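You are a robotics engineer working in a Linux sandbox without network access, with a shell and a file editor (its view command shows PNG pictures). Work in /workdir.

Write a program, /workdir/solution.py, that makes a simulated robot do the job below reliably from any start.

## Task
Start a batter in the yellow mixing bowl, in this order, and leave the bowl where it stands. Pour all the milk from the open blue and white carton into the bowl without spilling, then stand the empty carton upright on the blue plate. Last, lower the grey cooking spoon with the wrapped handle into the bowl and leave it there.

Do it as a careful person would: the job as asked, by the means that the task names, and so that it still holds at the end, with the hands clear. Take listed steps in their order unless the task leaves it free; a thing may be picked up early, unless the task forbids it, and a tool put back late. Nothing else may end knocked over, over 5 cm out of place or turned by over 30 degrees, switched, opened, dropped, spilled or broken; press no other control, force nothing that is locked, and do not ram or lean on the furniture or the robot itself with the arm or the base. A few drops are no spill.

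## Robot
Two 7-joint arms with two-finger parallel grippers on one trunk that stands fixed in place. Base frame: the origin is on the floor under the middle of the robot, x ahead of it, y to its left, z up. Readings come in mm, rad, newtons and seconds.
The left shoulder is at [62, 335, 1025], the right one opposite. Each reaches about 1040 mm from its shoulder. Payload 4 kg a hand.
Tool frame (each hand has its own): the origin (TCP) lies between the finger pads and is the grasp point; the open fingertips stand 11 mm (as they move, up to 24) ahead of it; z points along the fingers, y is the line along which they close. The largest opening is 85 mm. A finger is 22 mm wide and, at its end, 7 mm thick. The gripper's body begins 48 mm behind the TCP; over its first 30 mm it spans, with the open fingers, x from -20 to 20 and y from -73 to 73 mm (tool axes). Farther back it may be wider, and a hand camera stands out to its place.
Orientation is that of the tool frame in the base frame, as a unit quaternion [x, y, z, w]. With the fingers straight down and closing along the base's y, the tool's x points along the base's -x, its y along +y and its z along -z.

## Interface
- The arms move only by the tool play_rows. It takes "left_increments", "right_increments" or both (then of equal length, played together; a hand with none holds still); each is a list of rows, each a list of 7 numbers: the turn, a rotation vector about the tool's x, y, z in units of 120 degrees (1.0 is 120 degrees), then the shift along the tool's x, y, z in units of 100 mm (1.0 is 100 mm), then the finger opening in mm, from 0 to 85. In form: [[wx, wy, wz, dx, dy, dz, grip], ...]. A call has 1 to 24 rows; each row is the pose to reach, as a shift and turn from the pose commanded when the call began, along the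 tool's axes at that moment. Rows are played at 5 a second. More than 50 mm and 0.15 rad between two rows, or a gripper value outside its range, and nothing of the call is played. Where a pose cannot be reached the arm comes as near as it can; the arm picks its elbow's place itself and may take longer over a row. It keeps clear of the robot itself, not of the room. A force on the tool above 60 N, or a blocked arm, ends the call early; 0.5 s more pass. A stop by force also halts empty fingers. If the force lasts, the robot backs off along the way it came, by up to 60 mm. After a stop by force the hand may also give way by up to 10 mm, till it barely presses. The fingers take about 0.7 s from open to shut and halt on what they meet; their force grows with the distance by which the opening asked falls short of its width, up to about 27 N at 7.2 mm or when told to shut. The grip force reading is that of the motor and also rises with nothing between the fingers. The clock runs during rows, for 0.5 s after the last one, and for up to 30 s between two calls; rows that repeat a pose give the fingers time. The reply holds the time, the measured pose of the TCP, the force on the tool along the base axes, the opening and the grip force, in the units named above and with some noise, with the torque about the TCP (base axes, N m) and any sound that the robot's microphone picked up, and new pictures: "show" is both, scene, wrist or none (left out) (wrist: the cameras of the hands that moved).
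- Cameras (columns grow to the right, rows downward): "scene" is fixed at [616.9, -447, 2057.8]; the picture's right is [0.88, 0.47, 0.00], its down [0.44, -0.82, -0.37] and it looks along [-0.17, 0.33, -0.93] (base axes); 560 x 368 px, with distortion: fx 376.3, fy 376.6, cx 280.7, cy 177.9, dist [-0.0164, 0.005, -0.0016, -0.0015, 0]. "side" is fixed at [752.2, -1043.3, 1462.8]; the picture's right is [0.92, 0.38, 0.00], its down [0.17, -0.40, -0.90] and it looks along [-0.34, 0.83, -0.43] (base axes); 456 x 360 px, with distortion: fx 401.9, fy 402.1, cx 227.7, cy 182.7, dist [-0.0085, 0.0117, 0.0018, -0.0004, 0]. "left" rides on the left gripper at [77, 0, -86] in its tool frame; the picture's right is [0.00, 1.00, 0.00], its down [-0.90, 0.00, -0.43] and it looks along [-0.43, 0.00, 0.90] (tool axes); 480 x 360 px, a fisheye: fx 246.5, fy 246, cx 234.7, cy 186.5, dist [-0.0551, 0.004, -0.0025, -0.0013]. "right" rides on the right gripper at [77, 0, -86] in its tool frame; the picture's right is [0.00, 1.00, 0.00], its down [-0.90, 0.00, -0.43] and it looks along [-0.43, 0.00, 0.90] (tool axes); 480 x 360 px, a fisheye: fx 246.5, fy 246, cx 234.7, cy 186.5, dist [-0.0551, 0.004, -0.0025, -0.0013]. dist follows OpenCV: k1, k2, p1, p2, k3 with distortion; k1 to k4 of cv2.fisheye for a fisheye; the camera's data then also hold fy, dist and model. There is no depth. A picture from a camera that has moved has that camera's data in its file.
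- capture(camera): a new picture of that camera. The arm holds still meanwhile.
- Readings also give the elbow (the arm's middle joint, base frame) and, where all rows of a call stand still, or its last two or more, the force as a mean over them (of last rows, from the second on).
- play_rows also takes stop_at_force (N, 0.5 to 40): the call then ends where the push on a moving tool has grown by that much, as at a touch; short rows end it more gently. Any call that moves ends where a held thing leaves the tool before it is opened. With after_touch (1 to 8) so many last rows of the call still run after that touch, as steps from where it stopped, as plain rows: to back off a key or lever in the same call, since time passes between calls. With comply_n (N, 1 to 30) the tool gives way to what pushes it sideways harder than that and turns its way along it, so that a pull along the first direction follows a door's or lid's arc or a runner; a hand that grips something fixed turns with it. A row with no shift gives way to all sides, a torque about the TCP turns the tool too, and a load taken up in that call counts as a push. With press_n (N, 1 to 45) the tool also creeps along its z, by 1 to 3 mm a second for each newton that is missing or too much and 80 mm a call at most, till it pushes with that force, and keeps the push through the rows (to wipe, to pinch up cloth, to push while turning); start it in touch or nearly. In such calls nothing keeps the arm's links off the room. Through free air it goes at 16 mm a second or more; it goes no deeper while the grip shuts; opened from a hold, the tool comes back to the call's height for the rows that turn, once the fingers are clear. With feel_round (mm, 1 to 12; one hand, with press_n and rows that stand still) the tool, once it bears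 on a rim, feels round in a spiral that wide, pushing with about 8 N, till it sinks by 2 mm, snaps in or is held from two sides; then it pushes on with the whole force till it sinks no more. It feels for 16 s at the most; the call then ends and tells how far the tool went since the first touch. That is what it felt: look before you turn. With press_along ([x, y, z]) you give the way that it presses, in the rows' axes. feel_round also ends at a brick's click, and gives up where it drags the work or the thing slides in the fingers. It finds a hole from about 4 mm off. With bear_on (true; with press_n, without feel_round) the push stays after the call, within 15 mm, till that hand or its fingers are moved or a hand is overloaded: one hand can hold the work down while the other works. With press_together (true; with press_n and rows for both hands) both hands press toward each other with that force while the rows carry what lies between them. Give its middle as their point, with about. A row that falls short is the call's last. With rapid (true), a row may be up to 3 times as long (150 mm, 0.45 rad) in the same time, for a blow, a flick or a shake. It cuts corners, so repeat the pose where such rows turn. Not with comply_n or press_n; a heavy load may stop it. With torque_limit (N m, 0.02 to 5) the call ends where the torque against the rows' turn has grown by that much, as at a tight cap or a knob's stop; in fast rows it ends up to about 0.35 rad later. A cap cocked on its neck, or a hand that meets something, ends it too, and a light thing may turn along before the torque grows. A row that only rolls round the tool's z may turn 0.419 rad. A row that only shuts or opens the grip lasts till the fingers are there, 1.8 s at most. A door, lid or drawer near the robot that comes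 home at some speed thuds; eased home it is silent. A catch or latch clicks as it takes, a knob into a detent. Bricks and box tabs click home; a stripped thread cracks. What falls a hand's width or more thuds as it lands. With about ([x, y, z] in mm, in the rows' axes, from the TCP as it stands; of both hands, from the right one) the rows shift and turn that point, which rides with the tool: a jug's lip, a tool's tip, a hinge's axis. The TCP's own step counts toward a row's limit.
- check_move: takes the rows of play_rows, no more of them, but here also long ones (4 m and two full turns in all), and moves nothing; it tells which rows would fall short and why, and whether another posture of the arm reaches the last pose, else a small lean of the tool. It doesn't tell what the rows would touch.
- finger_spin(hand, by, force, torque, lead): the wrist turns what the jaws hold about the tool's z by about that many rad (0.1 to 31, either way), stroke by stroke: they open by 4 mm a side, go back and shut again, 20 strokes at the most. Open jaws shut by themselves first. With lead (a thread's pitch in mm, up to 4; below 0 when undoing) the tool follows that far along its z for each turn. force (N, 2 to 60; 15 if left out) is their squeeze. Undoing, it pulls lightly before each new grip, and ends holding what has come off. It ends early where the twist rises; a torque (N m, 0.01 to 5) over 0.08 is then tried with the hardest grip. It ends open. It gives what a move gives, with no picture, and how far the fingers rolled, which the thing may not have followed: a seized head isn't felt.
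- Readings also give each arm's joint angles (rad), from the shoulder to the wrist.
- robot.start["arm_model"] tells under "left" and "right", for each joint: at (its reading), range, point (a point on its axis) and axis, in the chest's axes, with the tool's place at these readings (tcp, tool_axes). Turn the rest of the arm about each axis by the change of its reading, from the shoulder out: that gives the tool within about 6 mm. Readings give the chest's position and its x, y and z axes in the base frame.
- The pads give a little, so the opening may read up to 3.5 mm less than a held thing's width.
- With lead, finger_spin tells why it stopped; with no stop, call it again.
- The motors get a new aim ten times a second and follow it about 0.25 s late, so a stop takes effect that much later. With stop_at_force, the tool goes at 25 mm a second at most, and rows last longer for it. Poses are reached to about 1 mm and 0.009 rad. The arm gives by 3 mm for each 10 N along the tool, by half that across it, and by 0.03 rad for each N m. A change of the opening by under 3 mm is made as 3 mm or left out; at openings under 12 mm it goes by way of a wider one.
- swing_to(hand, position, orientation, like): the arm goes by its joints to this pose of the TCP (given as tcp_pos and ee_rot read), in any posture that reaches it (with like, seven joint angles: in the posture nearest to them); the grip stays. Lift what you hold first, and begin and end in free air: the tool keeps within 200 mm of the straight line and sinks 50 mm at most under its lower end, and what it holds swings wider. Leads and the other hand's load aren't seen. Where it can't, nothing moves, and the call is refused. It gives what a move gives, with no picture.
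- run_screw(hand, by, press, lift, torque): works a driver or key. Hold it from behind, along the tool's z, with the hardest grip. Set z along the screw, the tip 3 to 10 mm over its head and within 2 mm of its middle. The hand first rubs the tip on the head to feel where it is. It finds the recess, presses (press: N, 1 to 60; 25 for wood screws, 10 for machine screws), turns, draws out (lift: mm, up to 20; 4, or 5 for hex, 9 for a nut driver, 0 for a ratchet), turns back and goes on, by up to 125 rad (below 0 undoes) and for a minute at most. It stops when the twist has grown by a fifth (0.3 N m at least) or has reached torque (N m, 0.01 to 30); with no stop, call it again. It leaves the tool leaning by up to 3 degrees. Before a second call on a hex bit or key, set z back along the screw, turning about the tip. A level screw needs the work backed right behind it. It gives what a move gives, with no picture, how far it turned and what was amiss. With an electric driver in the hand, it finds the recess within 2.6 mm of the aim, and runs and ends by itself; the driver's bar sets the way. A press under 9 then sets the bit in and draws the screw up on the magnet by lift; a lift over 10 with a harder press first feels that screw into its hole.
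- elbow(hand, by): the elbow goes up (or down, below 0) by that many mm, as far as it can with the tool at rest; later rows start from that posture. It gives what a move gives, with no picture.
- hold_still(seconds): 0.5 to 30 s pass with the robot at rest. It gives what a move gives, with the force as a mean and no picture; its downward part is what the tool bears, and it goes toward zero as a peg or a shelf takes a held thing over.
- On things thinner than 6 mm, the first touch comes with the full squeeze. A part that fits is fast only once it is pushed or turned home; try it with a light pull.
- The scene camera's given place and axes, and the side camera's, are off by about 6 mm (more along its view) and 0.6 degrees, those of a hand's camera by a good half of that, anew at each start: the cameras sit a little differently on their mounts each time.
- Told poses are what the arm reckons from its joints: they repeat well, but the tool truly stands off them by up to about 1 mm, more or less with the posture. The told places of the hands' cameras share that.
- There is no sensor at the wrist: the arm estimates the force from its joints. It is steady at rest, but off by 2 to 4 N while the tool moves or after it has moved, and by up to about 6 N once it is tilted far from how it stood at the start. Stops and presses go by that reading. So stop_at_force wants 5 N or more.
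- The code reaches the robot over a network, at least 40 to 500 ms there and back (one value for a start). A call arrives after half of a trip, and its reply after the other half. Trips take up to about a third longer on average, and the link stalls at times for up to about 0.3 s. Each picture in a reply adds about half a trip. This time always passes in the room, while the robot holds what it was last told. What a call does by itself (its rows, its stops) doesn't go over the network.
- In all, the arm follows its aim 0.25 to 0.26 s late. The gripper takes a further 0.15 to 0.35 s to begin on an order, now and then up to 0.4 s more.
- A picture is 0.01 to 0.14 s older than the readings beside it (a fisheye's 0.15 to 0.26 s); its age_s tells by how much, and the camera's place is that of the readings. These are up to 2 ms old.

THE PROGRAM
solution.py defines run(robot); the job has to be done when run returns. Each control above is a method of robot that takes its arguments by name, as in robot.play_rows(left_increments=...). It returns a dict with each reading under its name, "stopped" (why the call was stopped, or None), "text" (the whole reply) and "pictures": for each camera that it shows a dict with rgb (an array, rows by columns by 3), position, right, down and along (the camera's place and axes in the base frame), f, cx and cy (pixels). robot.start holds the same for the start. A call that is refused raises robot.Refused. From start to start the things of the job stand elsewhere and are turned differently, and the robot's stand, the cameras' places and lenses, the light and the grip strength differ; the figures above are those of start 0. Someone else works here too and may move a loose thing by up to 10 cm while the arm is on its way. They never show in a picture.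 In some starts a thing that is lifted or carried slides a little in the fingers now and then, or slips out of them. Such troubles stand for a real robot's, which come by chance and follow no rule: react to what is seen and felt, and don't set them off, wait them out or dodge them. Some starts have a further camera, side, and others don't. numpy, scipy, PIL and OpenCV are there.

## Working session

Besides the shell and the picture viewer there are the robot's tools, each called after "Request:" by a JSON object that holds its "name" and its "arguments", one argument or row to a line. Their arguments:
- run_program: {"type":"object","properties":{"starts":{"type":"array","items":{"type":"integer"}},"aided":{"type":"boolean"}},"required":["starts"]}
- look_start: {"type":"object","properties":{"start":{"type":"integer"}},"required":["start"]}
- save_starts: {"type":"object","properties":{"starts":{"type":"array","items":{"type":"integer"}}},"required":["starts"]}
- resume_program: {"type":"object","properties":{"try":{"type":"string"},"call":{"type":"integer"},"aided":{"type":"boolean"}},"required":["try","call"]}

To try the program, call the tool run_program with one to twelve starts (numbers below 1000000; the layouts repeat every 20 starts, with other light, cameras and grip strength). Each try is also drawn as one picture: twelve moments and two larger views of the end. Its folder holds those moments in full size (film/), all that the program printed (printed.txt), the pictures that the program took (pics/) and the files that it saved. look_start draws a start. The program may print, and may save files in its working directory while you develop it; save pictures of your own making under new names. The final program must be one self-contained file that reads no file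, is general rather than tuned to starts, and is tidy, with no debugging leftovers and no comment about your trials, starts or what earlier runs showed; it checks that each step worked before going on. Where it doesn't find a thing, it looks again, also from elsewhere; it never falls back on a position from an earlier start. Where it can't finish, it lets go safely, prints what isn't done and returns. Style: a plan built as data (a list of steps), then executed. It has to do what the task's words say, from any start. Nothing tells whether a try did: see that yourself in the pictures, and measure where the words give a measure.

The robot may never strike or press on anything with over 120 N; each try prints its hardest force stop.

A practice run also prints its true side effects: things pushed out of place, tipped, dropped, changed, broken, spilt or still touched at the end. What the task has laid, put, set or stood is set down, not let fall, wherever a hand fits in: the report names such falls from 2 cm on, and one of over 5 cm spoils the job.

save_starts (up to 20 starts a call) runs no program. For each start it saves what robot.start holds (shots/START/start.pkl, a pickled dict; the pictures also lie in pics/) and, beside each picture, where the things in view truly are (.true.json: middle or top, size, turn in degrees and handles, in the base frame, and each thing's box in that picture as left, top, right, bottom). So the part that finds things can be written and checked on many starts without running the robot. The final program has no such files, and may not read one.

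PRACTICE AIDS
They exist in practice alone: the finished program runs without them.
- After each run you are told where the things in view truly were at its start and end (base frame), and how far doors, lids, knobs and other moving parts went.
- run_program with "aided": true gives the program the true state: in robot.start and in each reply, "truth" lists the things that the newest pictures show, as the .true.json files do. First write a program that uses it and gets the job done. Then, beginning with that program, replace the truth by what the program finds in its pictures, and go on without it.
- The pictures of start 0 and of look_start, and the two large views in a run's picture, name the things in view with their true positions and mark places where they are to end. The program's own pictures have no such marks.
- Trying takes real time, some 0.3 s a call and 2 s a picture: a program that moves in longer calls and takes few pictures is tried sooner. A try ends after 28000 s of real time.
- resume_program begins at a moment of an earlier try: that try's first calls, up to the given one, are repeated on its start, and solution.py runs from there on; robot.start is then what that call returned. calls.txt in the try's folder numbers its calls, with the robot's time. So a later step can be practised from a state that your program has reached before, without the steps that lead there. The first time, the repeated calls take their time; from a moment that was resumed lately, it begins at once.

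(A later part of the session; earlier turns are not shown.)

View /workdir/pics/z.png

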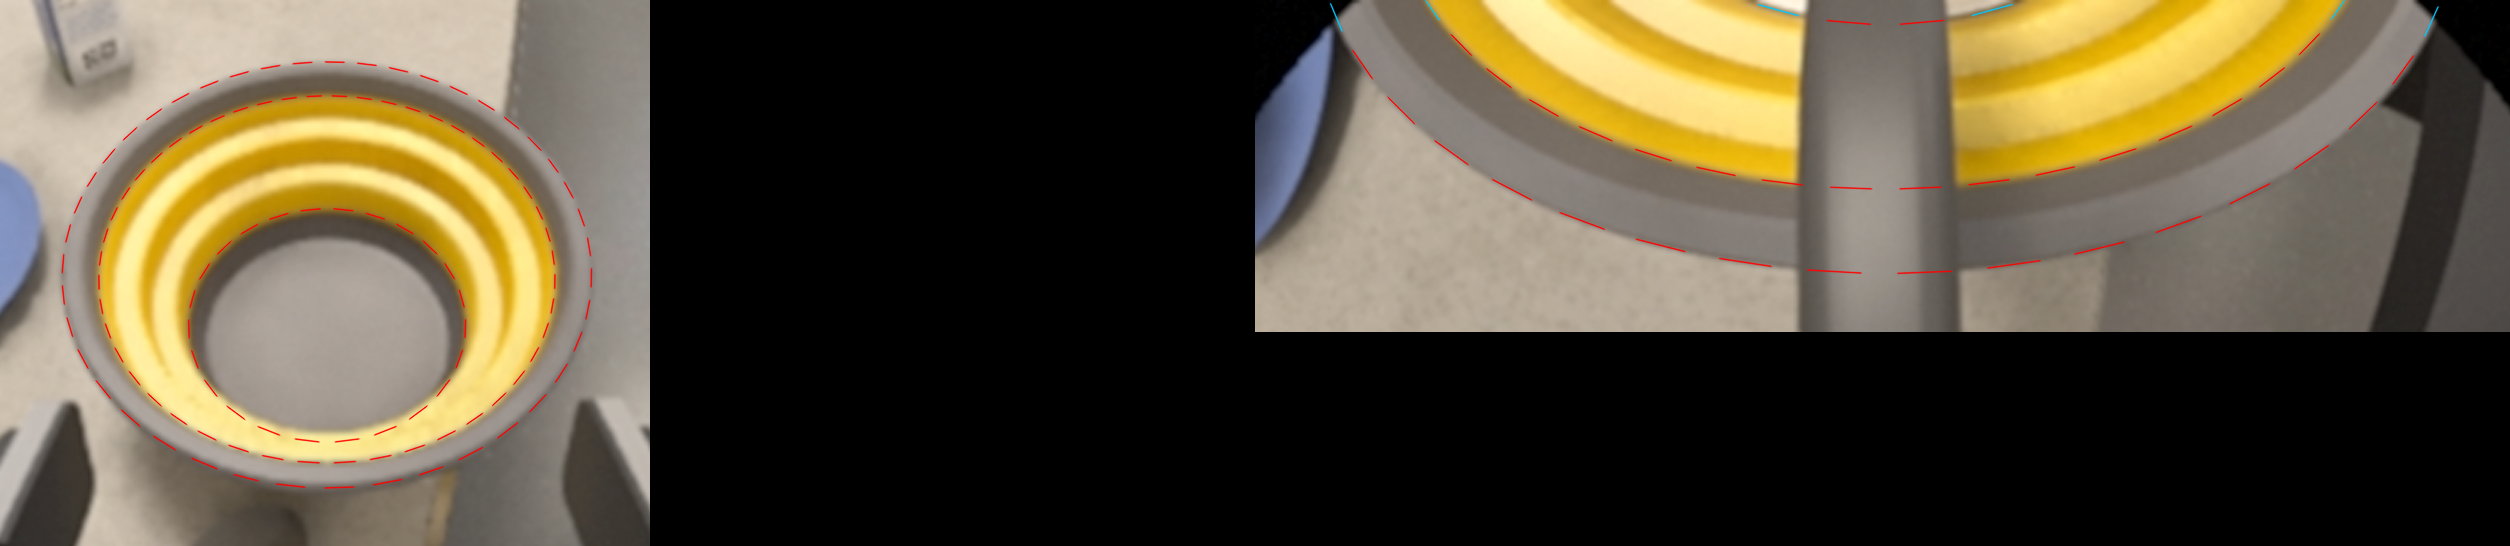

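```bash
cd /workdir; ls; ls src dev runs; wc -l src/* dev/*.py; cat src/p1_geometry.py src/p2_camera.py src/p3_shapes.py
```

```text
dev
pics
runs
shots
solution.py
src
start0
summ.py
dev:
cam0.py
e1.py
e2.py
e3.py
e4.py
e5.py
e6.py
e7.py
e8.py
ehelp.py
kin1.py
kin2.py
kin3.py
lib0.py
logs.py
mk8.sh
mont.py
pr.sh
t1.py
t10.py
t2.py
t3.py
t4.py
t5.py
t6.py
t7.py
t8.py
t9.py
vis.py

runs:
002_start5
003_start5
004_start3
005_start3
006_start0
006_start1
006_start2
006_start4
006_start7
007_start5
008_start0
008_start1
008_start2
008_start3
008_start4
008_start5
009_start0
009_start1
009_start3
009_start4
010_start3
011_start3
012_start3
013_start3

src:
p1_geometry.py
p2_camera.py
p3_shapes.py
   91 src/p1_geometry.py
  133 src/p2_camera.py
  111 src/p3_shapes.py
   59 dev/cam0.py
   48 dev/e1.py
   38 dev/e2.py
   48 dev/e3.py
   30 dev/e4.py
   13 dev/e5.py
  110 dev/e6.py
    4 dev/e7.py
   17 dev/e8.py
   27 dev/ehelp.py
   11 dev/kin1.py
   15 dev/kin2.py
   12 dev/kin3.py
   85 dev/lib0.py
    7 dev/logs.py
    6 dev/mont.py
    9 dev/t1.py
   14 dev/t10.py
   16 dev/t2.py
   18 dev/t3.py
   18 dev/t4.py
   16 dev/t5.py
   16 dev/t6.py
   11 dev/t7.py
   11 dev/t8.py
   29 dev/t9.py
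   37 dev/vis.py
 1060 total
"""Pour the milk into the bowl, stand the carton on the plate, lay the spoon in the bowl.

Lengths are in mm and angles in degrees. A pose is a 4 x 4 matrix in the base frame.
A thing's own frame has its origin at the level that the thing stands on, with z up.
"""
import cv2
import numpy as np
from scipy.ndimage import gaussian_filter1d
from scipy.spatial.transform import Rotation

X, Y, Z = np.eye(3)


# ---------------------------------------------------------------- geometry

def pose(axes=np.eye(3), place=(0, 0, 0)):
    result = np.eye(4)
    result[:3, :3], result[:3, 3] = axes, place
    return result


def shift(x, y, z):
    return pose(place=(x, y, z))


def up(height):
    return shift(0, 0, height)


def turn(axis, degrees):
    return pose(Rotation.from_rotvec(axis * np.radians(degrees)).as_matrix())


def nudge(step):
    """The pose of a shift (first three numbers) and a rotation vector (last three)."""
    return pose(Rotation.from_rotvec(np.radians(step[3:])).as_matrix(), step[:3])


def inverse(frame):
    return np.linalg.inv(frame)


def apply(frame, points):
    return np.asarray(points, float) @ frame[:3, :3].T + frame[:3, 3]


def place_of(frame):
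    return frame[:3, 3]


def bearing(vector):
    return np.degrees(np.arctan2(vector[1], vector[0]))


def lean_of(frame):
    return np.degrees(np.arccos(np.clip(frame[2, 2], -1, 1)))


def standing(place, yaw=0):
    return shift(*place) @ turn(Z, yaw)


def spacing(a, b):
    """The level distance between two poses."""
    return np.linalg.norm((place_of(a) - place_of(b))[:2])


def gap(a, b):
    """The distance and the angle between two poses."""
    angle = Rotation.from_matrix(a[:3, :3].T @ b[:3, :3]).magnitude()
    return np.linalg.norm(place_of(a) - place_of(b)), np.degrees(angle)


def line(a, b, mm, degrees):
    """Even steps from one pose to another."""
    distance, angle = gap(a, b)
    count = max(1, int(np.ceil(max(distance / mm, angle / degrees))))
    spin = Rotation.from_matrix(a[:3, :3].T @ b[:3, :3]).as_rotvec()
    return [pose(a[:3, :3] @ Rotation.from_rotvec(spin * t).as_matrix(),
                 place_of(a) * (1 - t) + place_of(b) * t)
            for t in np.arange(1, count + 1) / count]


def pointing(pitch):
    """The tool with its fingers along x, pitched down by so much, its camera uppermost."""
    return turn(Y, pitch) @ pose(np.column_stack([Z, -Y, X]))


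def ring(radius, height, count=36):
    angle = np.linspace(0, 2 * np.pi, count + 1)
    return np.column_stack([radius * np.cos(angle), radius * np.sin(angle), np.full(count + 1, height)])


# ---------------------------------------------------------------- pictures

class View:
    """A picture in Lab colours, with its camera model and the part of it that shows the room."""

    def __init__(self, picture, eye=None):
        self.lab = cv2.cvtColor(picture["rgb"].astype(np.float32) / 255, cv2.COLOR_RGB2Lab)
        self.eye = np.array(picture["position"] if eye is None else eye, float)
        self.axes = Rotation.from_matrix([picture[k] for k in ("right", "down", "along")]).as_matrix()
        self.focal = np.array([picture["f"], picture.get("fy", picture["f"])])
        self.centre = np.array([picture["cx"], picture["cy"]])
        self.fisheye = picture.get("model") == "fisheye"
        self.dist = np.pad(np.array(picture.get("dist", []), float), (0, 5))
        self.clear = cv2.erode((picture["rgb"].max(axis=2) > 3).astype(np.float32), np.ones((5, 5)))

    def pixels(self, points):
        x, y, z = np.moveaxis((np.asarray(points, float) - self.eye) @ self.axes.T, -1, 0)
        k = self.dist
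        if self.fisheye:
            radius = np.maximum(np.hypot(x, y), 1e-9)
            t = np.minimum(np.arctan2(radius, z), 1.5)
            gain = t * np.polyval([k[3], k[2], k[1], k[0], 1], t * t) / radius
            u, v = x * gain, y * gain
        else:
            x, y = x / np.maximum(z, 1), y / np.maximum(z, 1)
            r2 = np.minimum(x * x + y * y, 2)
            gain = np.polyval([k[4], k[1], k[0], 1], r2)
            u = x * gain + 2 * k[2] * x * y + k[3] * (r2 + 2 * x * x)
            v = y * gain + 2 * k[3] * x * y + k[2] * (r2 + 2 * y * y)
        return np.stack([u, v], -1) * self.focal + self.centre

    def colours(self, pixels):
        return self.sample(self.lab, pixels, cv2.BORDER_REPLICATE)

    def shows(self, pixels):
        return self.sample(self.clear, pixels, cv2.BORDER_CONSTANT) > 0.99

    def hide(self, points):
        """Leave out what lies within the outline of these points."""
        cv2.fillConvexPoly(self.clear, cv2.convexHull(self.pixels(points).astype(np.int32)), 0)

    @staticmethod
    def sample(image, pixels, border):
        grid = np.asarray(pixels, np.float32).reshape(len(pixels), -1, 2)
        values = cv2.remap(image, grid, None, cv2.INTER_LINEAR, borderMode=border)
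        return values.reshape(np.shape(pixels)[:-1] + image.shape[2:])


def edge_evidence(view, frame, edges, steps):
    """Look across each visible edge of a shape for the step of colour that belongs there.

    Returns the evidence (0 to 1) at half-unit offsets, and how many units each edge moves
    under each of the steps. A unit is a pixel, or more where a thing is seen from close by.
    """
    along = np.linspace(0.1, 0.9, 5)[:, None]
    points = edges[:, None, 0] * (1 - along) + edges[:, None, 1] * along
    pixels = view.pixels(apply(frame, points))
    tangent = pixels[:, -1] - pixels[:, 0]
    length = np.linalg.norm(tangent, axis=1)
    seen = view.shows(pixels).all(axis=1) & (length > 0.5)
    if seen.sum() < 8:
        return None, None
    edges, middle, pixels = edges[seen], points[seen, 2], pixels[seen]
    normal = tangent[seen, ::-1] * (-1, 1) / length[seen, None]
    inward = view.pixels(apply(frame, middle + 0.05 * (edges[:, 2] - middle))) - pixels[:, 2]
    normal *= np.where((inward * normal).sum(axis=1) < 0, -1, 1)[:, None]
    unit = np.maximum(1, 0.6 * view.focal[0] / np.linalg.norm(apply(frame, middle) - view.eye, axis=1))
    moved = [view.pixels(apply(frame @ nudge(step / 20), middle)) - pixels[:, 2] for step in steps]
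    slopes = 20 * np.einsum("kni,ni->nk", moved, normal) / unit[:, None]

    reach = int(np.clip(3.5 * np.linalg.norm(slopes, axis=1).max(), 6, 50))
    offsets = np.arange(-2 * reach - 2, 2 * reach + 3) / 2
    across = offsets[:, None] * (normal * unit[:, None])[:, None, None]
    profile = gaussian_filter1d(view.colours(pixels[:, :, None] + across).mean(axis=1), 1, axis=1)
    change = profile[:, 4:] - profile[:, :-4]
    cue = edges[:, None, 3]
    strength = np.where(cue.any(axis=2), np.maximum((change * cue).sum(axis=2), 0),
                        np.linalg.norm(change * (1, 2, 2), axis=2))
    return strength / (strength + 8), slopes


def best_alignment(evidence, slopes, random):
    """Search, from coarse to fine, for the mix of steps that puts most edges on evidence."""
    count, size = slopes.shape
    middle = evidence.shape[1] // 2
    best, scatter = np.zeros(size), np.eye(size)
    for _ in range(6):
        mixes = best + random.standard_normal((2500, size)) @ scatter.T
        blur = np.clip(0.4 * np.median(np.linalg.norm(slopes @ scatter, axis=1)), 0.5, 3)
        sharp = gaussian_filter1d(evidence, blur, axis=1) - gaussian_filter1d(evidence, 8, axis=1) / 2
        index = np.clip(np.rint(2 * mixes @ slopes.T).astype(int) + middle, 0, 2 * middle)
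        score = sharp[np.arange(count), index].mean(axis=1) - 0.004 * (mixes ** 2).sum(axis=1)
        elite = mixes[np.argsort(-score)[:40]]
        best = elite[:4].mean(axis=0)
        scatter = np.linalg.cholesky(np.atleast_2d(np.cov(elite.T)) + 0.06 * scatter @ scatter.T)
    return best


def nearest_alignment(evidence, slopes, random):
    """The mix of steps that draws the edges onto the peaks of evidence next to them."""
    offset, weight = nearest_peaks(evidence)
    weighted = slopes.T * weight / (1 + offset ** 2)
    return np.linalg.solve(weighted @ slopes + 0.02 * np.eye(slopes.shape[1]), weighted @ offset)


def nearest_peaks(evidence):
    """Each edge's offset to the strongest peak within two units, and that peak's height."""
    middle = evidence.shape[1] // 2
    near = evidence[:, middle - 5:middle + 6]
    peaks = np.where((near[:, 1:-1] >= near[:, :-2]) & (near[:, 1:-1] >= near[:, 2:]), near[:, 1:-1], 0)
    rows, index = np.arange(len(near)), peaks.argmax(axis=1)
    before, top, after = (near[rows, index + k] for k in range(3))
    fine = np.clip((after - before) / 2 / np.maximum(2 * top - before - after, 1e-6), -0.5, 0.5)
    return (index - 4 + fine) / 2, peaks[rows, index]


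def fit(view, shape, frame, spread):
    """Move a shape until its edges lie on those in the picture.

    spread tells how unsure the pose is: three shifts and three turns in the thing's own axes.
    Returns the pose and the share of its visible edges that the picture bears out.
    """
    random = np.random.default_rng(0)
    steps = np.diag(np.array(spread, float))[np.nonzero(spread)]
    for scale, align in [(1, best_alignment), (0.3, best_alignment)] + [(0.3, nearest_alignment)] * 3:
        evidence, slopes = edge_evidence(view, frame, shape(apply(inverse(frame), view.eye)), steps * scale)
        if evidence is None:
            return frame, 0.0
        frame = frame @ nudge(align(evidence, slopes, random) @ steps * scale)
    offset, weight = nearest_peaks(evidence)
    return frame, float(np.mean((np.abs(offset) < 1.25) & (weight > 0.3)))


# ---------------------------------------------------------------- shapes
# A shape gives the edges that are seen from an eye in its own frame. An edge is four vectors:
# its start, its end, a point on its inner side, and how that side differs in Lab colour.

ANY, LIGHTER, DARKER, YELLOWER, BLUER = (0, 0, 0), (1, 0, 0), (-1, 0, 0), (0, 0, 1), (0, 0, -1.5)


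def edges(path, inner, cue):
    path = np.asarray(path, float)
    return np.stack(np.broadcast_arrays(path[:-1], path[1:], inner, cue), axis=1)


def straight(start, end, count, inner, cue):
    return edges(np.linspace(start, end, count + 1), inner, cue)


def finger_shape(eye):
    """The pads of the wide open gripper, in the tool frame."""
    parts = []
    for s in (-1, 1):
        pad, strip, back = s * 42.5, s * 44.15, s * 49.35
        parts += [straight((11, strip, -24), (11, strip, 9), 4, (11, back, -8), LIGHTER),
                  straight((11, back, -24), (11, back, -4), 2, (11, pad, -14), LIGHTER),
                  straight((-11, pad, -24), (-11, pad, 8), 4, (0, pad, -8), DARKER),
                  straight((-8, pad, 11), (8, pad, 11), 3, (0, pad, 0), DARKER),
                  straight((11, s * 45, -26), (11, s * 49, -26), 1, (11, s * 47, 0), LIGHTER),
                  straight((-11, pad, -26), (-11, s * 45, -26), 1, (0, s * 44, -26), DARKER)]
    return np.concatenate(parts)


def hand_blocks(opening):
    """The corners of the parts of the gripper that its own camera sees, in the tool frame."""
    pad, tip = opening / 2, 12 + 13 * np.sqrt(max(0, 1 - opening / 85))
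    blocks = [[(x, s * y, z) for s in (-1, 1) for x, y, z in ((12, 21, -46), (20, 45, -60), (50, 45, -95))]]
    for s in (-1, 1):
        blocks.append([(x, s * y, z) for x in (-12, 12) for y in (pad - 0.5, pad + 11) for z in (tip - 40, tip)])
        blocks.append([(18, s * y, z) for y, z in ((pad - 1, tip - 38), (pad + 25, tip - 39), (8, -72), (60, -72))])
    return blocks


def bowl_shape(eye):
    def shown(parts):
        point = parts[:, :2].mean(axis=1)
        at_rim = point + (eye - point) * ((B[6] - point[:, 2:]) / (eye[2] - point[:, 2:]))
        return np.linalg.norm(at_rim[:, :2], axis=1) < B[5]

    top = edges(ring(B[0], B[1], 48), (0, 0, B[1]), YELLOWER)
    foot = ring(B[7], B[8], 24)
    foot = edges(foot, foot[1:] * (2, 2, 3), YELLOWER)
    return np.concatenate([top[shown(top)], foot[shown(foot)],
                           edges(ring(B[5], B[6], 48), (0, 0, B[6]), YELLOWER)[~shown(top)],
                           outline([np.vstack([ring(B[2], B[3], 48), ring(B[2] - 3, B[3] + 4, 48), ring(B[2] - 1, B[4], 48)])], eye, 20)])


B = [120, 96, 140, 108, 103, 122, 106, 84, 28]
P = [99, 19]


def plate_shape(eye):
    return edges(ring(P[0], P[1], 48), (0, 0, P[1]), BLUER)


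def rounded_square(half, corner, height):
    angle = np.radians([quarter + a for quarter in (0, 90, 180, 270) for a in (0.1, 22.5, 45, 67.5, 89.9)])
    way = np.column_stack([np.cos(angle), np.sin(angle)])
    return np.column_stack([np.sign(way) * (half - corner) + corner * way, np.full(len(way), height)])


def loop(corners, step):
    """About even steps round a polygon."""
    path = np.vstack([corners, corners[0]])
    run = np.r_[0, np.cumsum(np.linalg.norm(np.diff(path, axis=0), axis=1))]
    marks = np.linspace(0, run[-1], round(run[-1] / step))
    return np.column_stack([np.interp(marks, run, path[:, k]) for k in range(3)])


def outline(bodies, eye, step):
    """The edges round some convex bodies taken together, as seen from the eye."""
    axes = Rotation.align_vectors([Z], [bodies[0].mean(axis=0) - eye])[0].as_matrix()

    def flat(points):
        seen = (points - eye) @ axes.T
        return (1000 * seen[:, :2] / np.maximum(seen[:, 2:], 1)).astype(np.float32)

    hulls = [body[cv2.convexHull(flat(body), returnPoints=False).ravel()] for body in bodies]
    kept = []
    for hull in hulls:
        others = [flat(other) for other in hulls if other is not hull]
        parts = edges(loop(hull, step), hull.mean(axis=0), ANY)
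        kept += [part for part, middle in zip(parts, flat(parts[:, :2].mean(axis=1)))
                 if all(cv2.pointPolygonTest(other, middle.tolist(), False) < 0 for other in others)]
    return np.array(kept)


C = [33.5, 10, 166.3, 168.5, 31, 8.5, 176, 17.5, 184, 17, 197, 15.5, 2.5]


def carton_shape(eye):
    body = np.vstack([rounded_square(C[0], C[1], C[12]), rounded_square(C[0], C[1], C[3]),
                      rounded_square(C[4], C[5], C[6]), ring(C[7], C[8], 20)])
    neck = np.vstack([ring(C[9], C[8] - 2, 20), ring(C[9], C[10], 20)])
    label = edges(loop(rounded_square(C[0], C[1], C[2]), 7), (0, 0, 300), LIGHTER)
    sight = eye - label[:, 0]
    facing = np.cross(label[:, 1] - label[:, 0], Z)
    label = label[(facing * sight).sum(axis=1) > 0.25 * 7 * np.linalg.norm(sight, axis=1)]
    parts = [outline([body, neck], eye, 8), label]
    if eye[2] - C[10] > 0.3 * np.linalg.norm(eye[:2]):
        parts.append(edges(ring(C[11], C[10], 12), (0, 0, C[10]), DARKER))
    return np.concatenate(parts)
```

```bash
cd /workdir/dev; cat lib0.py ehelp.py e6.py; cat vis.py logs.py
```

```text
import json, pickle
import numpy as np, cv2
from scipy.spatial.transform import Rotation as Rot

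def pose(R, p):
    T = np.eye(4); T[:3,:3] = R; T[:3,3] = p; return T
def rot(axis, deg):
    a = np.asarray(axis, float); return Rot.from_rotvec(a/np.linalg.norm(a)*np.radians(deg)).as_matrix()
X, Y, Z = np.eye(3)
def heading(deg):
    return np.array([np.cos(np.radians(deg)), np.sin(np.radians(deg)), 0.0])
def tool_axes(az, pitch):
    """fingers toward azimuth az, pitched down; camera on top / ahead"""
    h = heading(az); p = np.radians(pitch)
    z = np.cos(p)*h - np.sin(p)*Z
    x = np.sin(p)*h + np.cos(p)*Z
    return np.column_stack([x, np.cross(z, x), z])
CAM_P = np.array([77., 0, -86]); CAM_TILT = 25.5

class Chain:
    def __init__(s, start, hand):
        m = start['arm_model'][hand]
        C = np.array(start['chest axes']).T; o = np.array(start['chest position'])
        s.at = np.array(m['at']); s.lim = np.array(m['range'])
        s.pt = np.array(m['point']) @ C.T + o
        ax = np.array(m['axis']) @ C.T; s.ax = ax/np.linalg.norm(ax,axis=1)[:,None]
        s.T0 = pose(C @ Rot.from_matrix(np.array(m['tool_axes']).T).as_matrix(), C @ np.array(m['tcp']) + o)
        s.K = np.array([[[0,-a[2],a[1]],[a[2],0,-a[0]],[-a[1],a[0],0]] for a in s.ax]); s.K2 = s.K @ s.K
    def fk(s, q):
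        d = q - s.at
        Rs = np.eye(3) + np.sin(d)[:,None,None]*s.K + (1-np.cos(d))[:,None,None]*s.K2
        R = np.eye(3); p = np.zeros(3); P = np.empty((7,3)); A = np.empty((7,3))
        for i in range(7):
            P[i] = R @ s.pt[i] + p; A[i] = R @ s.ax[i]
            R = R @ Rs[i]; p = P[i] - R @ s.pt[i]
        return pose(R, p) @ s.T0, P, A
    def ik(s, T, q, it=40, margin=0.05):
        q = np.array(q, float)
        for _ in range(it):
            F, P, A = s.fk(q)
            e = np.r_[(T[:3,3]-F[:3,3])/300, cv2.Rodrigues(T[:3,:3] @ F[:3,:3].T)[0].ravel()]
            if np.abs(e).max() < 1e-3: return q, True
            J = np.vstack([np.cross(A, F[:3,3]-P).T/300, A.T])
            dq = J.T @ np.linalg.solve(J @ J.T + 1e-3*np.eye(6), e)
            dq *= min(1, 0.4/np.abs(dq).max())
            q = np.clip(q+dq, s.lim[:,0]+margin, s.lim[:,1]-margin)
        return q, False

def between(A, B, t):
    w = Rot.from_matrix(A[:3,:3].T @ B[:3,:3]).as_rotvec()
    return pose(A[:3,:3] @ Rot.from_rotvec(w*t).as_matrix(), A[:3,3]*(1-t)+B[:3,3]*t)
def gap(A, B):
    return np.linalg.norm(A[:3,3]-B[:3,3]), Rot.from_matrix(A[:3,:3].T @ B[:3,:3]).magnitude()
def line(A, B, mm=40, rad=0.12):
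    d, a = gap(A, B); n = max(1, int(np.ceil(max(d/mm, a/rad))))
    return [between(A, B, (i+1)/n) for i in range(n)]

class Arm:
    def __init__(s, robot, hand):
        s.robot, s.hand, s.last, s.grip = robot, hand, robot.start, 85
    def read(s, k): return s.last[f'{s.hand}_{k}']
    @property
    def T(s): return pose(Rot.from_quat(s.read('ee_rot')).as_matrix(), s.read('tcp_pos'))
    def rows(s, poses):
        inv = np.linalg.inv(s.T); out = []
        for P in poses:
            D = inv @ P
            out.append([*map(float, Rot.from_matrix(D[:3,:3]).as_rotvec()/np.radians(120)), *map(float, D[:3,3]/100), float(s.grip)])
        return out
    def play(s, poses, **kw):
        for i in range(0, len(poses), 24):
            s.last = s.robot.play_rows(**{f'{s.hand}_increments': s.rows(poses[i:i+24])}, **kw)
            if s.last['stopped']:
                print('STOP', s.last['text']); return False
        return True
    def go(s, T, mm=40, rad=0.12, **kw):
        ok = s.play(line(s.T, T, mm, rad), **kw)
        return ok
    def swing(s, T, like=None):
        kw = {} if like is None else {'like': [float(v) for v in like]}
        s.last = s.robot.swing_to(hand=s.hand, position=[float(v) for v in T[:3,3]], orientation=[float(v) for v in Rot.from_matrix(T[:3,:3]).as_quat()], **kw)
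    def setgrip(s, g):
        s.grip = g; return s.play([s.T])
    def status(s, tag=''):
        print(tag, 't', s.last['time'], 'p', s.read('tcp_pos'), 'q', s.read('joint angles'), 'F', s.read('ft_force'), 'M', s.read('ft_torque'), 'w', s.read('grip_width'), s.read('grasp_force'), 'el', s.read('elbow'))

def things(r):
    return {t['name'].split()[-1]: t for t in r['truth']}
def cam_pose(at, look_az, elev, dist):
    R = tool_axes(look_az, elev-CAM_TILT)
    d = np.cos(np.radians(elev))*heading(look_az)-np.sin(np.radians(elev))*Z
    return pose(R, np.array(at)-d*dist-R@CAM_P)
def like(ch,T):
    W=T[:3,3]-309.5*T[:3,2]; sh=ch.pt[1]; a=np.arctan2(W[1]-sh[1],W[0]-60)*np.sign(ch.ax[0][2])
    for q5,q6,q7 in ([(0,1,0)] if T[2,2]<-0.85 else [])+[(1.5,-1.5,-0.5),(0,-1,0),(2.2,-1.7,-0.8),(-1,-1.5,1),(0,1,0)]:
        q,ok=ch.ik(T,[a,0.6,0,1.8,q5,q6,q7],it=60,margin=0.1)
        if ok: return q
def apply(T,P): return np.asarray(P)@T[:3,:3].T+T[:3,3]
def pour_pose(b, az, G, tilt):
    R = rot(Z,az) @ rot(X,-tilt)
    lip = np.array([0,17,197.])
    r = np.interp(tilt,[40,90,130,180],[65,55,30,-10])
    C = pose(R, np.r_[b[:2],963.] - heading(az+90)*r - R@lip)
    pts = [(x,y,z) for x in (-37,37) for y in (-37,37) for z in np.linspace(0,175,15)]+[(0,17,197),(0,-17,197)]
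    tp = [(x,y,z) for x in (-20,20) for y in (-75,75) for z in (-80,-60,-40)]+[(x,y,z) for x in (-12,12) for y in (-60,60) for z in (-20,10)]
    tp += [(50*np.cos(a),50*np.sin(a),z) for a in np.arange(8)*np.pi/4 for z in np.arange(-320,-70,25)]
    tp += [(105,y,z) for y in (-25,25) for z in (-70,-110)]
    P = np.vstack([apply(C,pts), apply(C@G,tp)])
    rr = np.linalg.norm(P[:,:2]-b[:2],axis=1)
    floor = np.interp(rr,[80,105,165,230],[975,985,985,880])
    C[2,3] += (floor-P[:,2]).max()
    return C@G
def shift(*v): return pose(np.eye(3), v)
def up(d): return shift(0,0,d)
LOG=[]; K={}
def snap(arm, tag, cam=None):
    cam = cam or arm.hand
    r = arm.robot.capture(camera=cam); p = dict(r['pictures'][cam]); p['rgb'] = cv2.imencode('.png', p['rgb'])[1]
    th = {k:t for k,t in things(r).items() if k in ('carton','bowl','plate','spoon')}
    for k,t in th.items():
        if k in K and np.linalg.norm(np.subtract(t['centre'],K[k]['centre']))>3 and k!=K.get('held'): print('   MOVED',k,K[k]['centre'],K[k]['yaw'],'->',t['centre'],t['yaw'],t['tilt'])
        K[k]=t
    LOG.append(dict(tag=tag,cam=cam,pic=p,truth=th,T=arm.T,w=arm.read('grip_width'),hand=arm.hand))
    h=K.get('held'); extra=''
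    if h in th and (arm.hand=='right')==(h=='carton'): extra=f"inhand {apply(np.linalg.inv(arm.T),th[h]['centre']).round(1)} tilt {th[h]['tilt']} yaw {th[h]['yaw']}"
    print(tag,cam,'t',arm.last['time'],arm.read('tcp_pos'),'w',arm.read('grip_width'),'F',arm.read('ft_force'),extra)
def reaches(arm, poses):
    return 'every row is in reach' in arm.robot.check_move(**{f'{arm.hand}_increments': arm.rows(poses)})['text']
def clearance(T,b):
    P=apply(T,[(0,0,z) for z in np.arange(-330,0,20)]+[(0,y,-55) for y in (-40,40)])
    d=np.hypot(np.maximum(np.linalg.norm(P[:,:2]-b[:2],axis=1)-140,0),np.maximum(P[:,2]-963,0))
    return d.min()-50
def cpos(k): return np.array(K[k]['centre'])
G = pose(tool_axes(0,10),[0,0,105])
def plan_grasp(R):
    c=cpos('carton'); yaw=K['carton']['yaw']; b=cpos('bowl'); out=np.degrees(np.arctan2(c[1]+335,c[0]-60))
    C=[]
    for k in range(-4,5):
        for e in (0,-7,7,-14,14,-21,21):
            for so in (115,85):
                az=yaw+90*k+e
                if -45<az-out<115: C.append((abs(e)+0.1*abs(az-out-35)+(115-so)*0.3,az,so))
    for cost,az,so in sorted(C):
        F=pose(rot(Z,az),[c[0],c[1],850]); g=F@G; pre=F@shift(-so,0,0)@G
        look=F@pose(tool_axes(0,35),[-so,0,320])
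        if min(clearance(g,b),clearance(pre,b))>15 and reaches(R,[look,pre,g,up(150)@g]):
            print('grasp',az,so,cost); return az,so
    raise RuntimeError('no grasp')
def job(robot):
    K.update(things(robot.start))
    R = Arm(robot,'right'); L = Arm(robot,'left')
    b=cpos('bowl')
    T=cam_pose(b,-75,55,420); L.swing(T,[0,0.3,0,1.5,0,1.3,0]); L.status('L'); snap(L,'observer')
    R.swing(pose(tool_axes(45,35),[600,-400,1220]),[-0.4,0.4,0.3,1.5,1.8,-1.6,-1.1]); R.status('R'); snap(R,'ready')
    def F(): c=cpos('carton'); return pose(rot(Z,az),[c[0],c[1],850])
    for attempt in range(4):
        az,so=plan_grasp(R); c0=cpos('carton'); ok=True
        for tag,mm,P in [('look',40,pose(tool_axes(0,35),[-so,0,320])),('mid',30,pose(tool_axes(0,18),[-so,0,215])),('pre',25,shift(-so,0,0)@G),('near',15,shift(-65,0,0)@G),('at',10,G)]:
            R.go(F()@P,mm=mm); snap(R,tag)
            if np.linalg.norm(cpos('carton')-c0)>8: ok=False; R.go(R.T@shift(0,0,-30)); R.go(up(1170-R.T[2,3])@R.T); break
        if not ok: continue
        K['held']='carton'; R.setgrip(0); snap(R,'gripped'); g=R.T
        for h,mm in ((15,5),(40,8),(85,12),(140,15)):
            ok=R.go(up(h)@g,mm=mm); snap(R,f'lift{h}')
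            if not ok: break
            slid=948+h-cpos('carton')[2]
            if slid>10:
                print('SLID',slid); ok=False; R.go(up(slid-5)@g,mm=3,stop_at_force=6); snap(R,'setback'); break
        if ok: break
        K['held']=None; R.setgrip(85); snap(R,'lost'); snap(R,'lost','scene'); R.go(R.T@shift(0,0,-100)); R.go(up(1170-R.T[2,3])@R.T); snap(R,'lost')
    snap(L,'bowl'); b=cpos('bowl')
    for paz in (65,80,50,95):
        if reaches(R,[pour_pose(b,paz,G,t) for t in (0,40,80,120,160)]): break
    print('pour az',paz)
    R.go(pour_pose(b,paz,G,0),mm=25,rad=0.08); R.status('over'); snap(R,'over'); snap(L,'bowl'); b=cpos('bowl')
    t0=0
    for t,step in [(55,4),(100,1.5),(130,2.5),(160,4)]:
        R.play([pour_pose(b,paz,G,a) for a in np.linspace(t0,t,int((t-t0)/step)+1)[1:]]); t0=t
        snap(R,f'tilt{t}'); snap(L,f'tilt{t}'); print('   ',gap(R.T,pour_pose(b,paz,G,t)),R.read('joint angles'))
    robot.hold_still(seconds=3)
    R.play([pour_pose(b,paz,G,a) for a in np.arange(t0-5,-0.01,-5)]); snap(R,'back'); snap(L,'poured')
    p=cpos('plate'); out=np.degrees(np.arctan2(p[1]+335,p[0]-60))
    for az in sorted(np.arange(-40,100,10),key=lambda a:abs(a-out-25)):
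        P=pose(rot(Z,az),[p[0],p[1],857]); pre=P@shift(-100,0,0)@G
        if min(clearance(P@G,b),clearance(pre,b))>15 and reaches(R,[up(135)@P@G,P@G,pre,up(150)@pre]): break
    print('place az',az)
    cam=apply(L.T,CAM_P); d=p-cam; T=cam_pose(p,np.degrees(np.arctan2(d[1],d[0])),np.degrees(np.arctan2(-d[2],np.hypot(*d[:2])))+15,np.linalg.norm(d))
    T=pose(T[:3,:3],cam-T[:3,:3]@CAM_P); print('left turn',reaches(L,[T])); L.go(T); snap(L,'plate0')
    def P(): p=cpos('plate'); return pose(rot(Z,az),[p[0],p[1],857])
    R.go(up(135)@P()@G,mm=30,rad=0.1); snap(R,'overplate'); snap(L,'plate1'); snap(R,'plate1','scene')
    R.go(up(135)@P()@G); R.go(up(30)@P()@G,mm=20); snap(R,'lowplate'); snap(L,'plate2')
    R.go(up(30)@P()@G); R.go(up(-15)@P()@G,mm=2,stop_at_force=6); snap(R,'down')
    K['held']=None; R.setgrip(85); R.go(R.T@shift(0,0,-100),mm=15); snap(R,'placed')
    R.go(up(150)@R.T); snap(R,'placed2'); snap(L,'placed')
    R.go(pose(tool_axes(45,35),[600,-400,1220]))
    Gs = pose(tool_axes(0,80),[-115,0,24])
    def S(): s=cpos('spoon'); return pose(rot(Z,K['spoon']['yaw']),[s[0],s[1],850])
    for attempt in range(3):
        L.grip=85; T=S()@pose(tool_axes(0,60),[-90,0,230]); print('spoon look',reaches(L,[T]),reaches(L,[T,up(90)@S()@Gs,S()@Gs]))
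        L.go(T); L.status('L'); snap(L,'slook')
        L.grip=65; L.go(up(90)@S()@Gs,mm=25); snap(L,'shover'); L.go(up(40)@S()@Gs,mm=15); snap(L,'snear'); L.go(up(40)@S()@Gs); L.go(S()@Gs,mm=6); snap(L,'sat')
        S0=S(); K['held']='spoon'; L.setgrip(0); snap(L,'sgrip')
        S1=up(15)@S0@shift(-45,0,0)
        ok=L.go(up(8)@S0@Gs,mm=4) and L.go(S1@Gs,mm=10); snap(L,'slift15')
        if ok: ok=L.go(shift(-40,0,150)@S1@Gs,mm=20); snap(L,'slift150')
        if ok and L.read('grip_width')<10: ok=False
        if ok: break
        K['held']=None; L.setgrip(85); snap(L,'slost'); snap(L,'slost','scene'); L.go(up(1080-L.T[2,3])@L.T)
    tip=np.array([161,0,1.])
    def sp(pitch,r,z,az=-90):
        Rm=rot(Z,az)@rot(Y,pitch); b=cpos('bowl')
        return pose(Rm,np.r_[b[:2],z]+heading(az)*r-Rm@tip)@Gs
    L.go(sp(15,50,1010),mm=25); snap(L,'sover')
    L.go(sp(30,50,900),mm=15); snap(L,'sin')
    L.go(sp(27,60,861),mm=6); L.go(sp(25,79,860),mm=3); L.go(sp(23.7,79,858),mm=2); snap(L,'sseat')
    L.setgrip(42); L.setgrip(65); snap(L,'sopen')
    L.go(L.T@shift(0,0,-120),mm=10); snap(L,'sup')
    L.grip=85; L.go(cam_pose(cpos('bowl')+[0,50,30],-45,55,400)); snap(L,'send'); snap(L,'send','scene')
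    print(K['spoon'],K['bowl']['centre'])
def run(robot):
    try: job(robot)
    finally: pickle.dump(LOG,open('log.pkl','wb'))
import glob, pickle, json
for f in sorted(glob.glob('/workdir/src/p[1-4]*.py')): exec(open(f).read())
from logs import logs
from cam0 import montage, truth
def start(s): return pickle.load(open(f'/workdir/shots/{s}/start.pkl','rb'))
def tool(d,h): return pose(Rotation.from_quat(d[h+'_ee_rot']).as_matrix(),d[h+'_tcp_pos'])
def draw(pic,v,shape,T,S=3,crop=True,gamma=0.8,pad=20,im=None):
    if im is None:
        im=cv2.resize(pic['rgb'],None,fx=S,fy=S,interpolation=cv2.INTER_CUBIC); im=(255*(im/255.)**gamma).astype(np.uint8)
    e=shape(apply(inverse(T),v.eye)); uv=v.pixels(apply(T,e[:,:2])); ok=v.shows(uv).all(1)
    for (a,b),o in zip(uv,ok):
        a,b=a+(b-a)*.2,b+(a-b)*.2
        cv2.line(im,tuple((((a+.5)*S-.5)*16).round().astype(int).tolist()),tuple((((b+.5)*S-.5)*16).round().astype(int).tolist()),(255,0,0) if o else (0,200,255),1,cv2.LINE_AA,4)
    if crop:
        lo=np.maximum(uv.reshape(-1,2).min(0)-pad,0)*S; hi=(uv.reshape(-1,2).max(0)+pad)*S
        im=im[int(lo[1]):int(hi[1]),int(lo[0]):int(hi[0])]
    return im
np.set_printoptions(precision=1,suppress=True,linewidth=200)
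MOUNT={}
def mount(run,h):
    if (run,h) not in MOUNT:
        n=int(run.split('start')[1])
        d=json.load(open(f'/workdir/runs/{run}/pics/000_{h}.json')); d['rgb']=cv2.imread(f'/workdir/runs/{run}/pics/000_{h}.png')[...,::-1]
        v=View(d); R=v.axes.T@np.array([[0,1,0],[-np.cos(np.radians(25.5)),0,-np.sin(np.radians(25.5))],[-np.sin(np.radians(25.5)),0,np.cos(np.radians(25.5))]])
        F,q=fit(v,finger_shape,pose(R,v.eye-R@[77,0,-86]),(4,4,4,0,0,0)); MOUNT[run,h]=apply(inverse(F),v.eye)
    return MOUNT[run,h]
def view(e,hide=True):
    if e['cam'] not in ('left','right'): return View(e['pic'])
    v=View(e['pic'],apply(e['T'],mount(e['run'],e['cam'])))
    if hide:
        for b in hand_blocks(e['w']): v.hide(apply(e['T'],b))
    return v
def tpose(e,k):
    t=e['truth'][k]; c=t['centre']; z=850 if k!='carton' else t['centre'][2]-98.3
    return standing((c[0],c[1],z),t['yaw'] if k in('carton','spoon') else 0)
def err(A,B):
    D=inverse(A)@B; return np.r_[D[:3,3],np.degrees(Rotation.from_matrix(D[:3,:3]).as_rotvec())]
import pickle, glob, cv2, numpy as np
def logs(pat):
    out=[]
    for f in sorted(glob.glob(f'/workdir/runs/{pat}/log.pkl')):
        for i,e in enumerate(pickle.load(open(f,'rb'))):
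            e['pic']['rgb']=cv2.imdecode(e['pic']['rgb'],1); e['run']=f.split('/')[-2]; e['i']=i; out.append(e)
    return out
```

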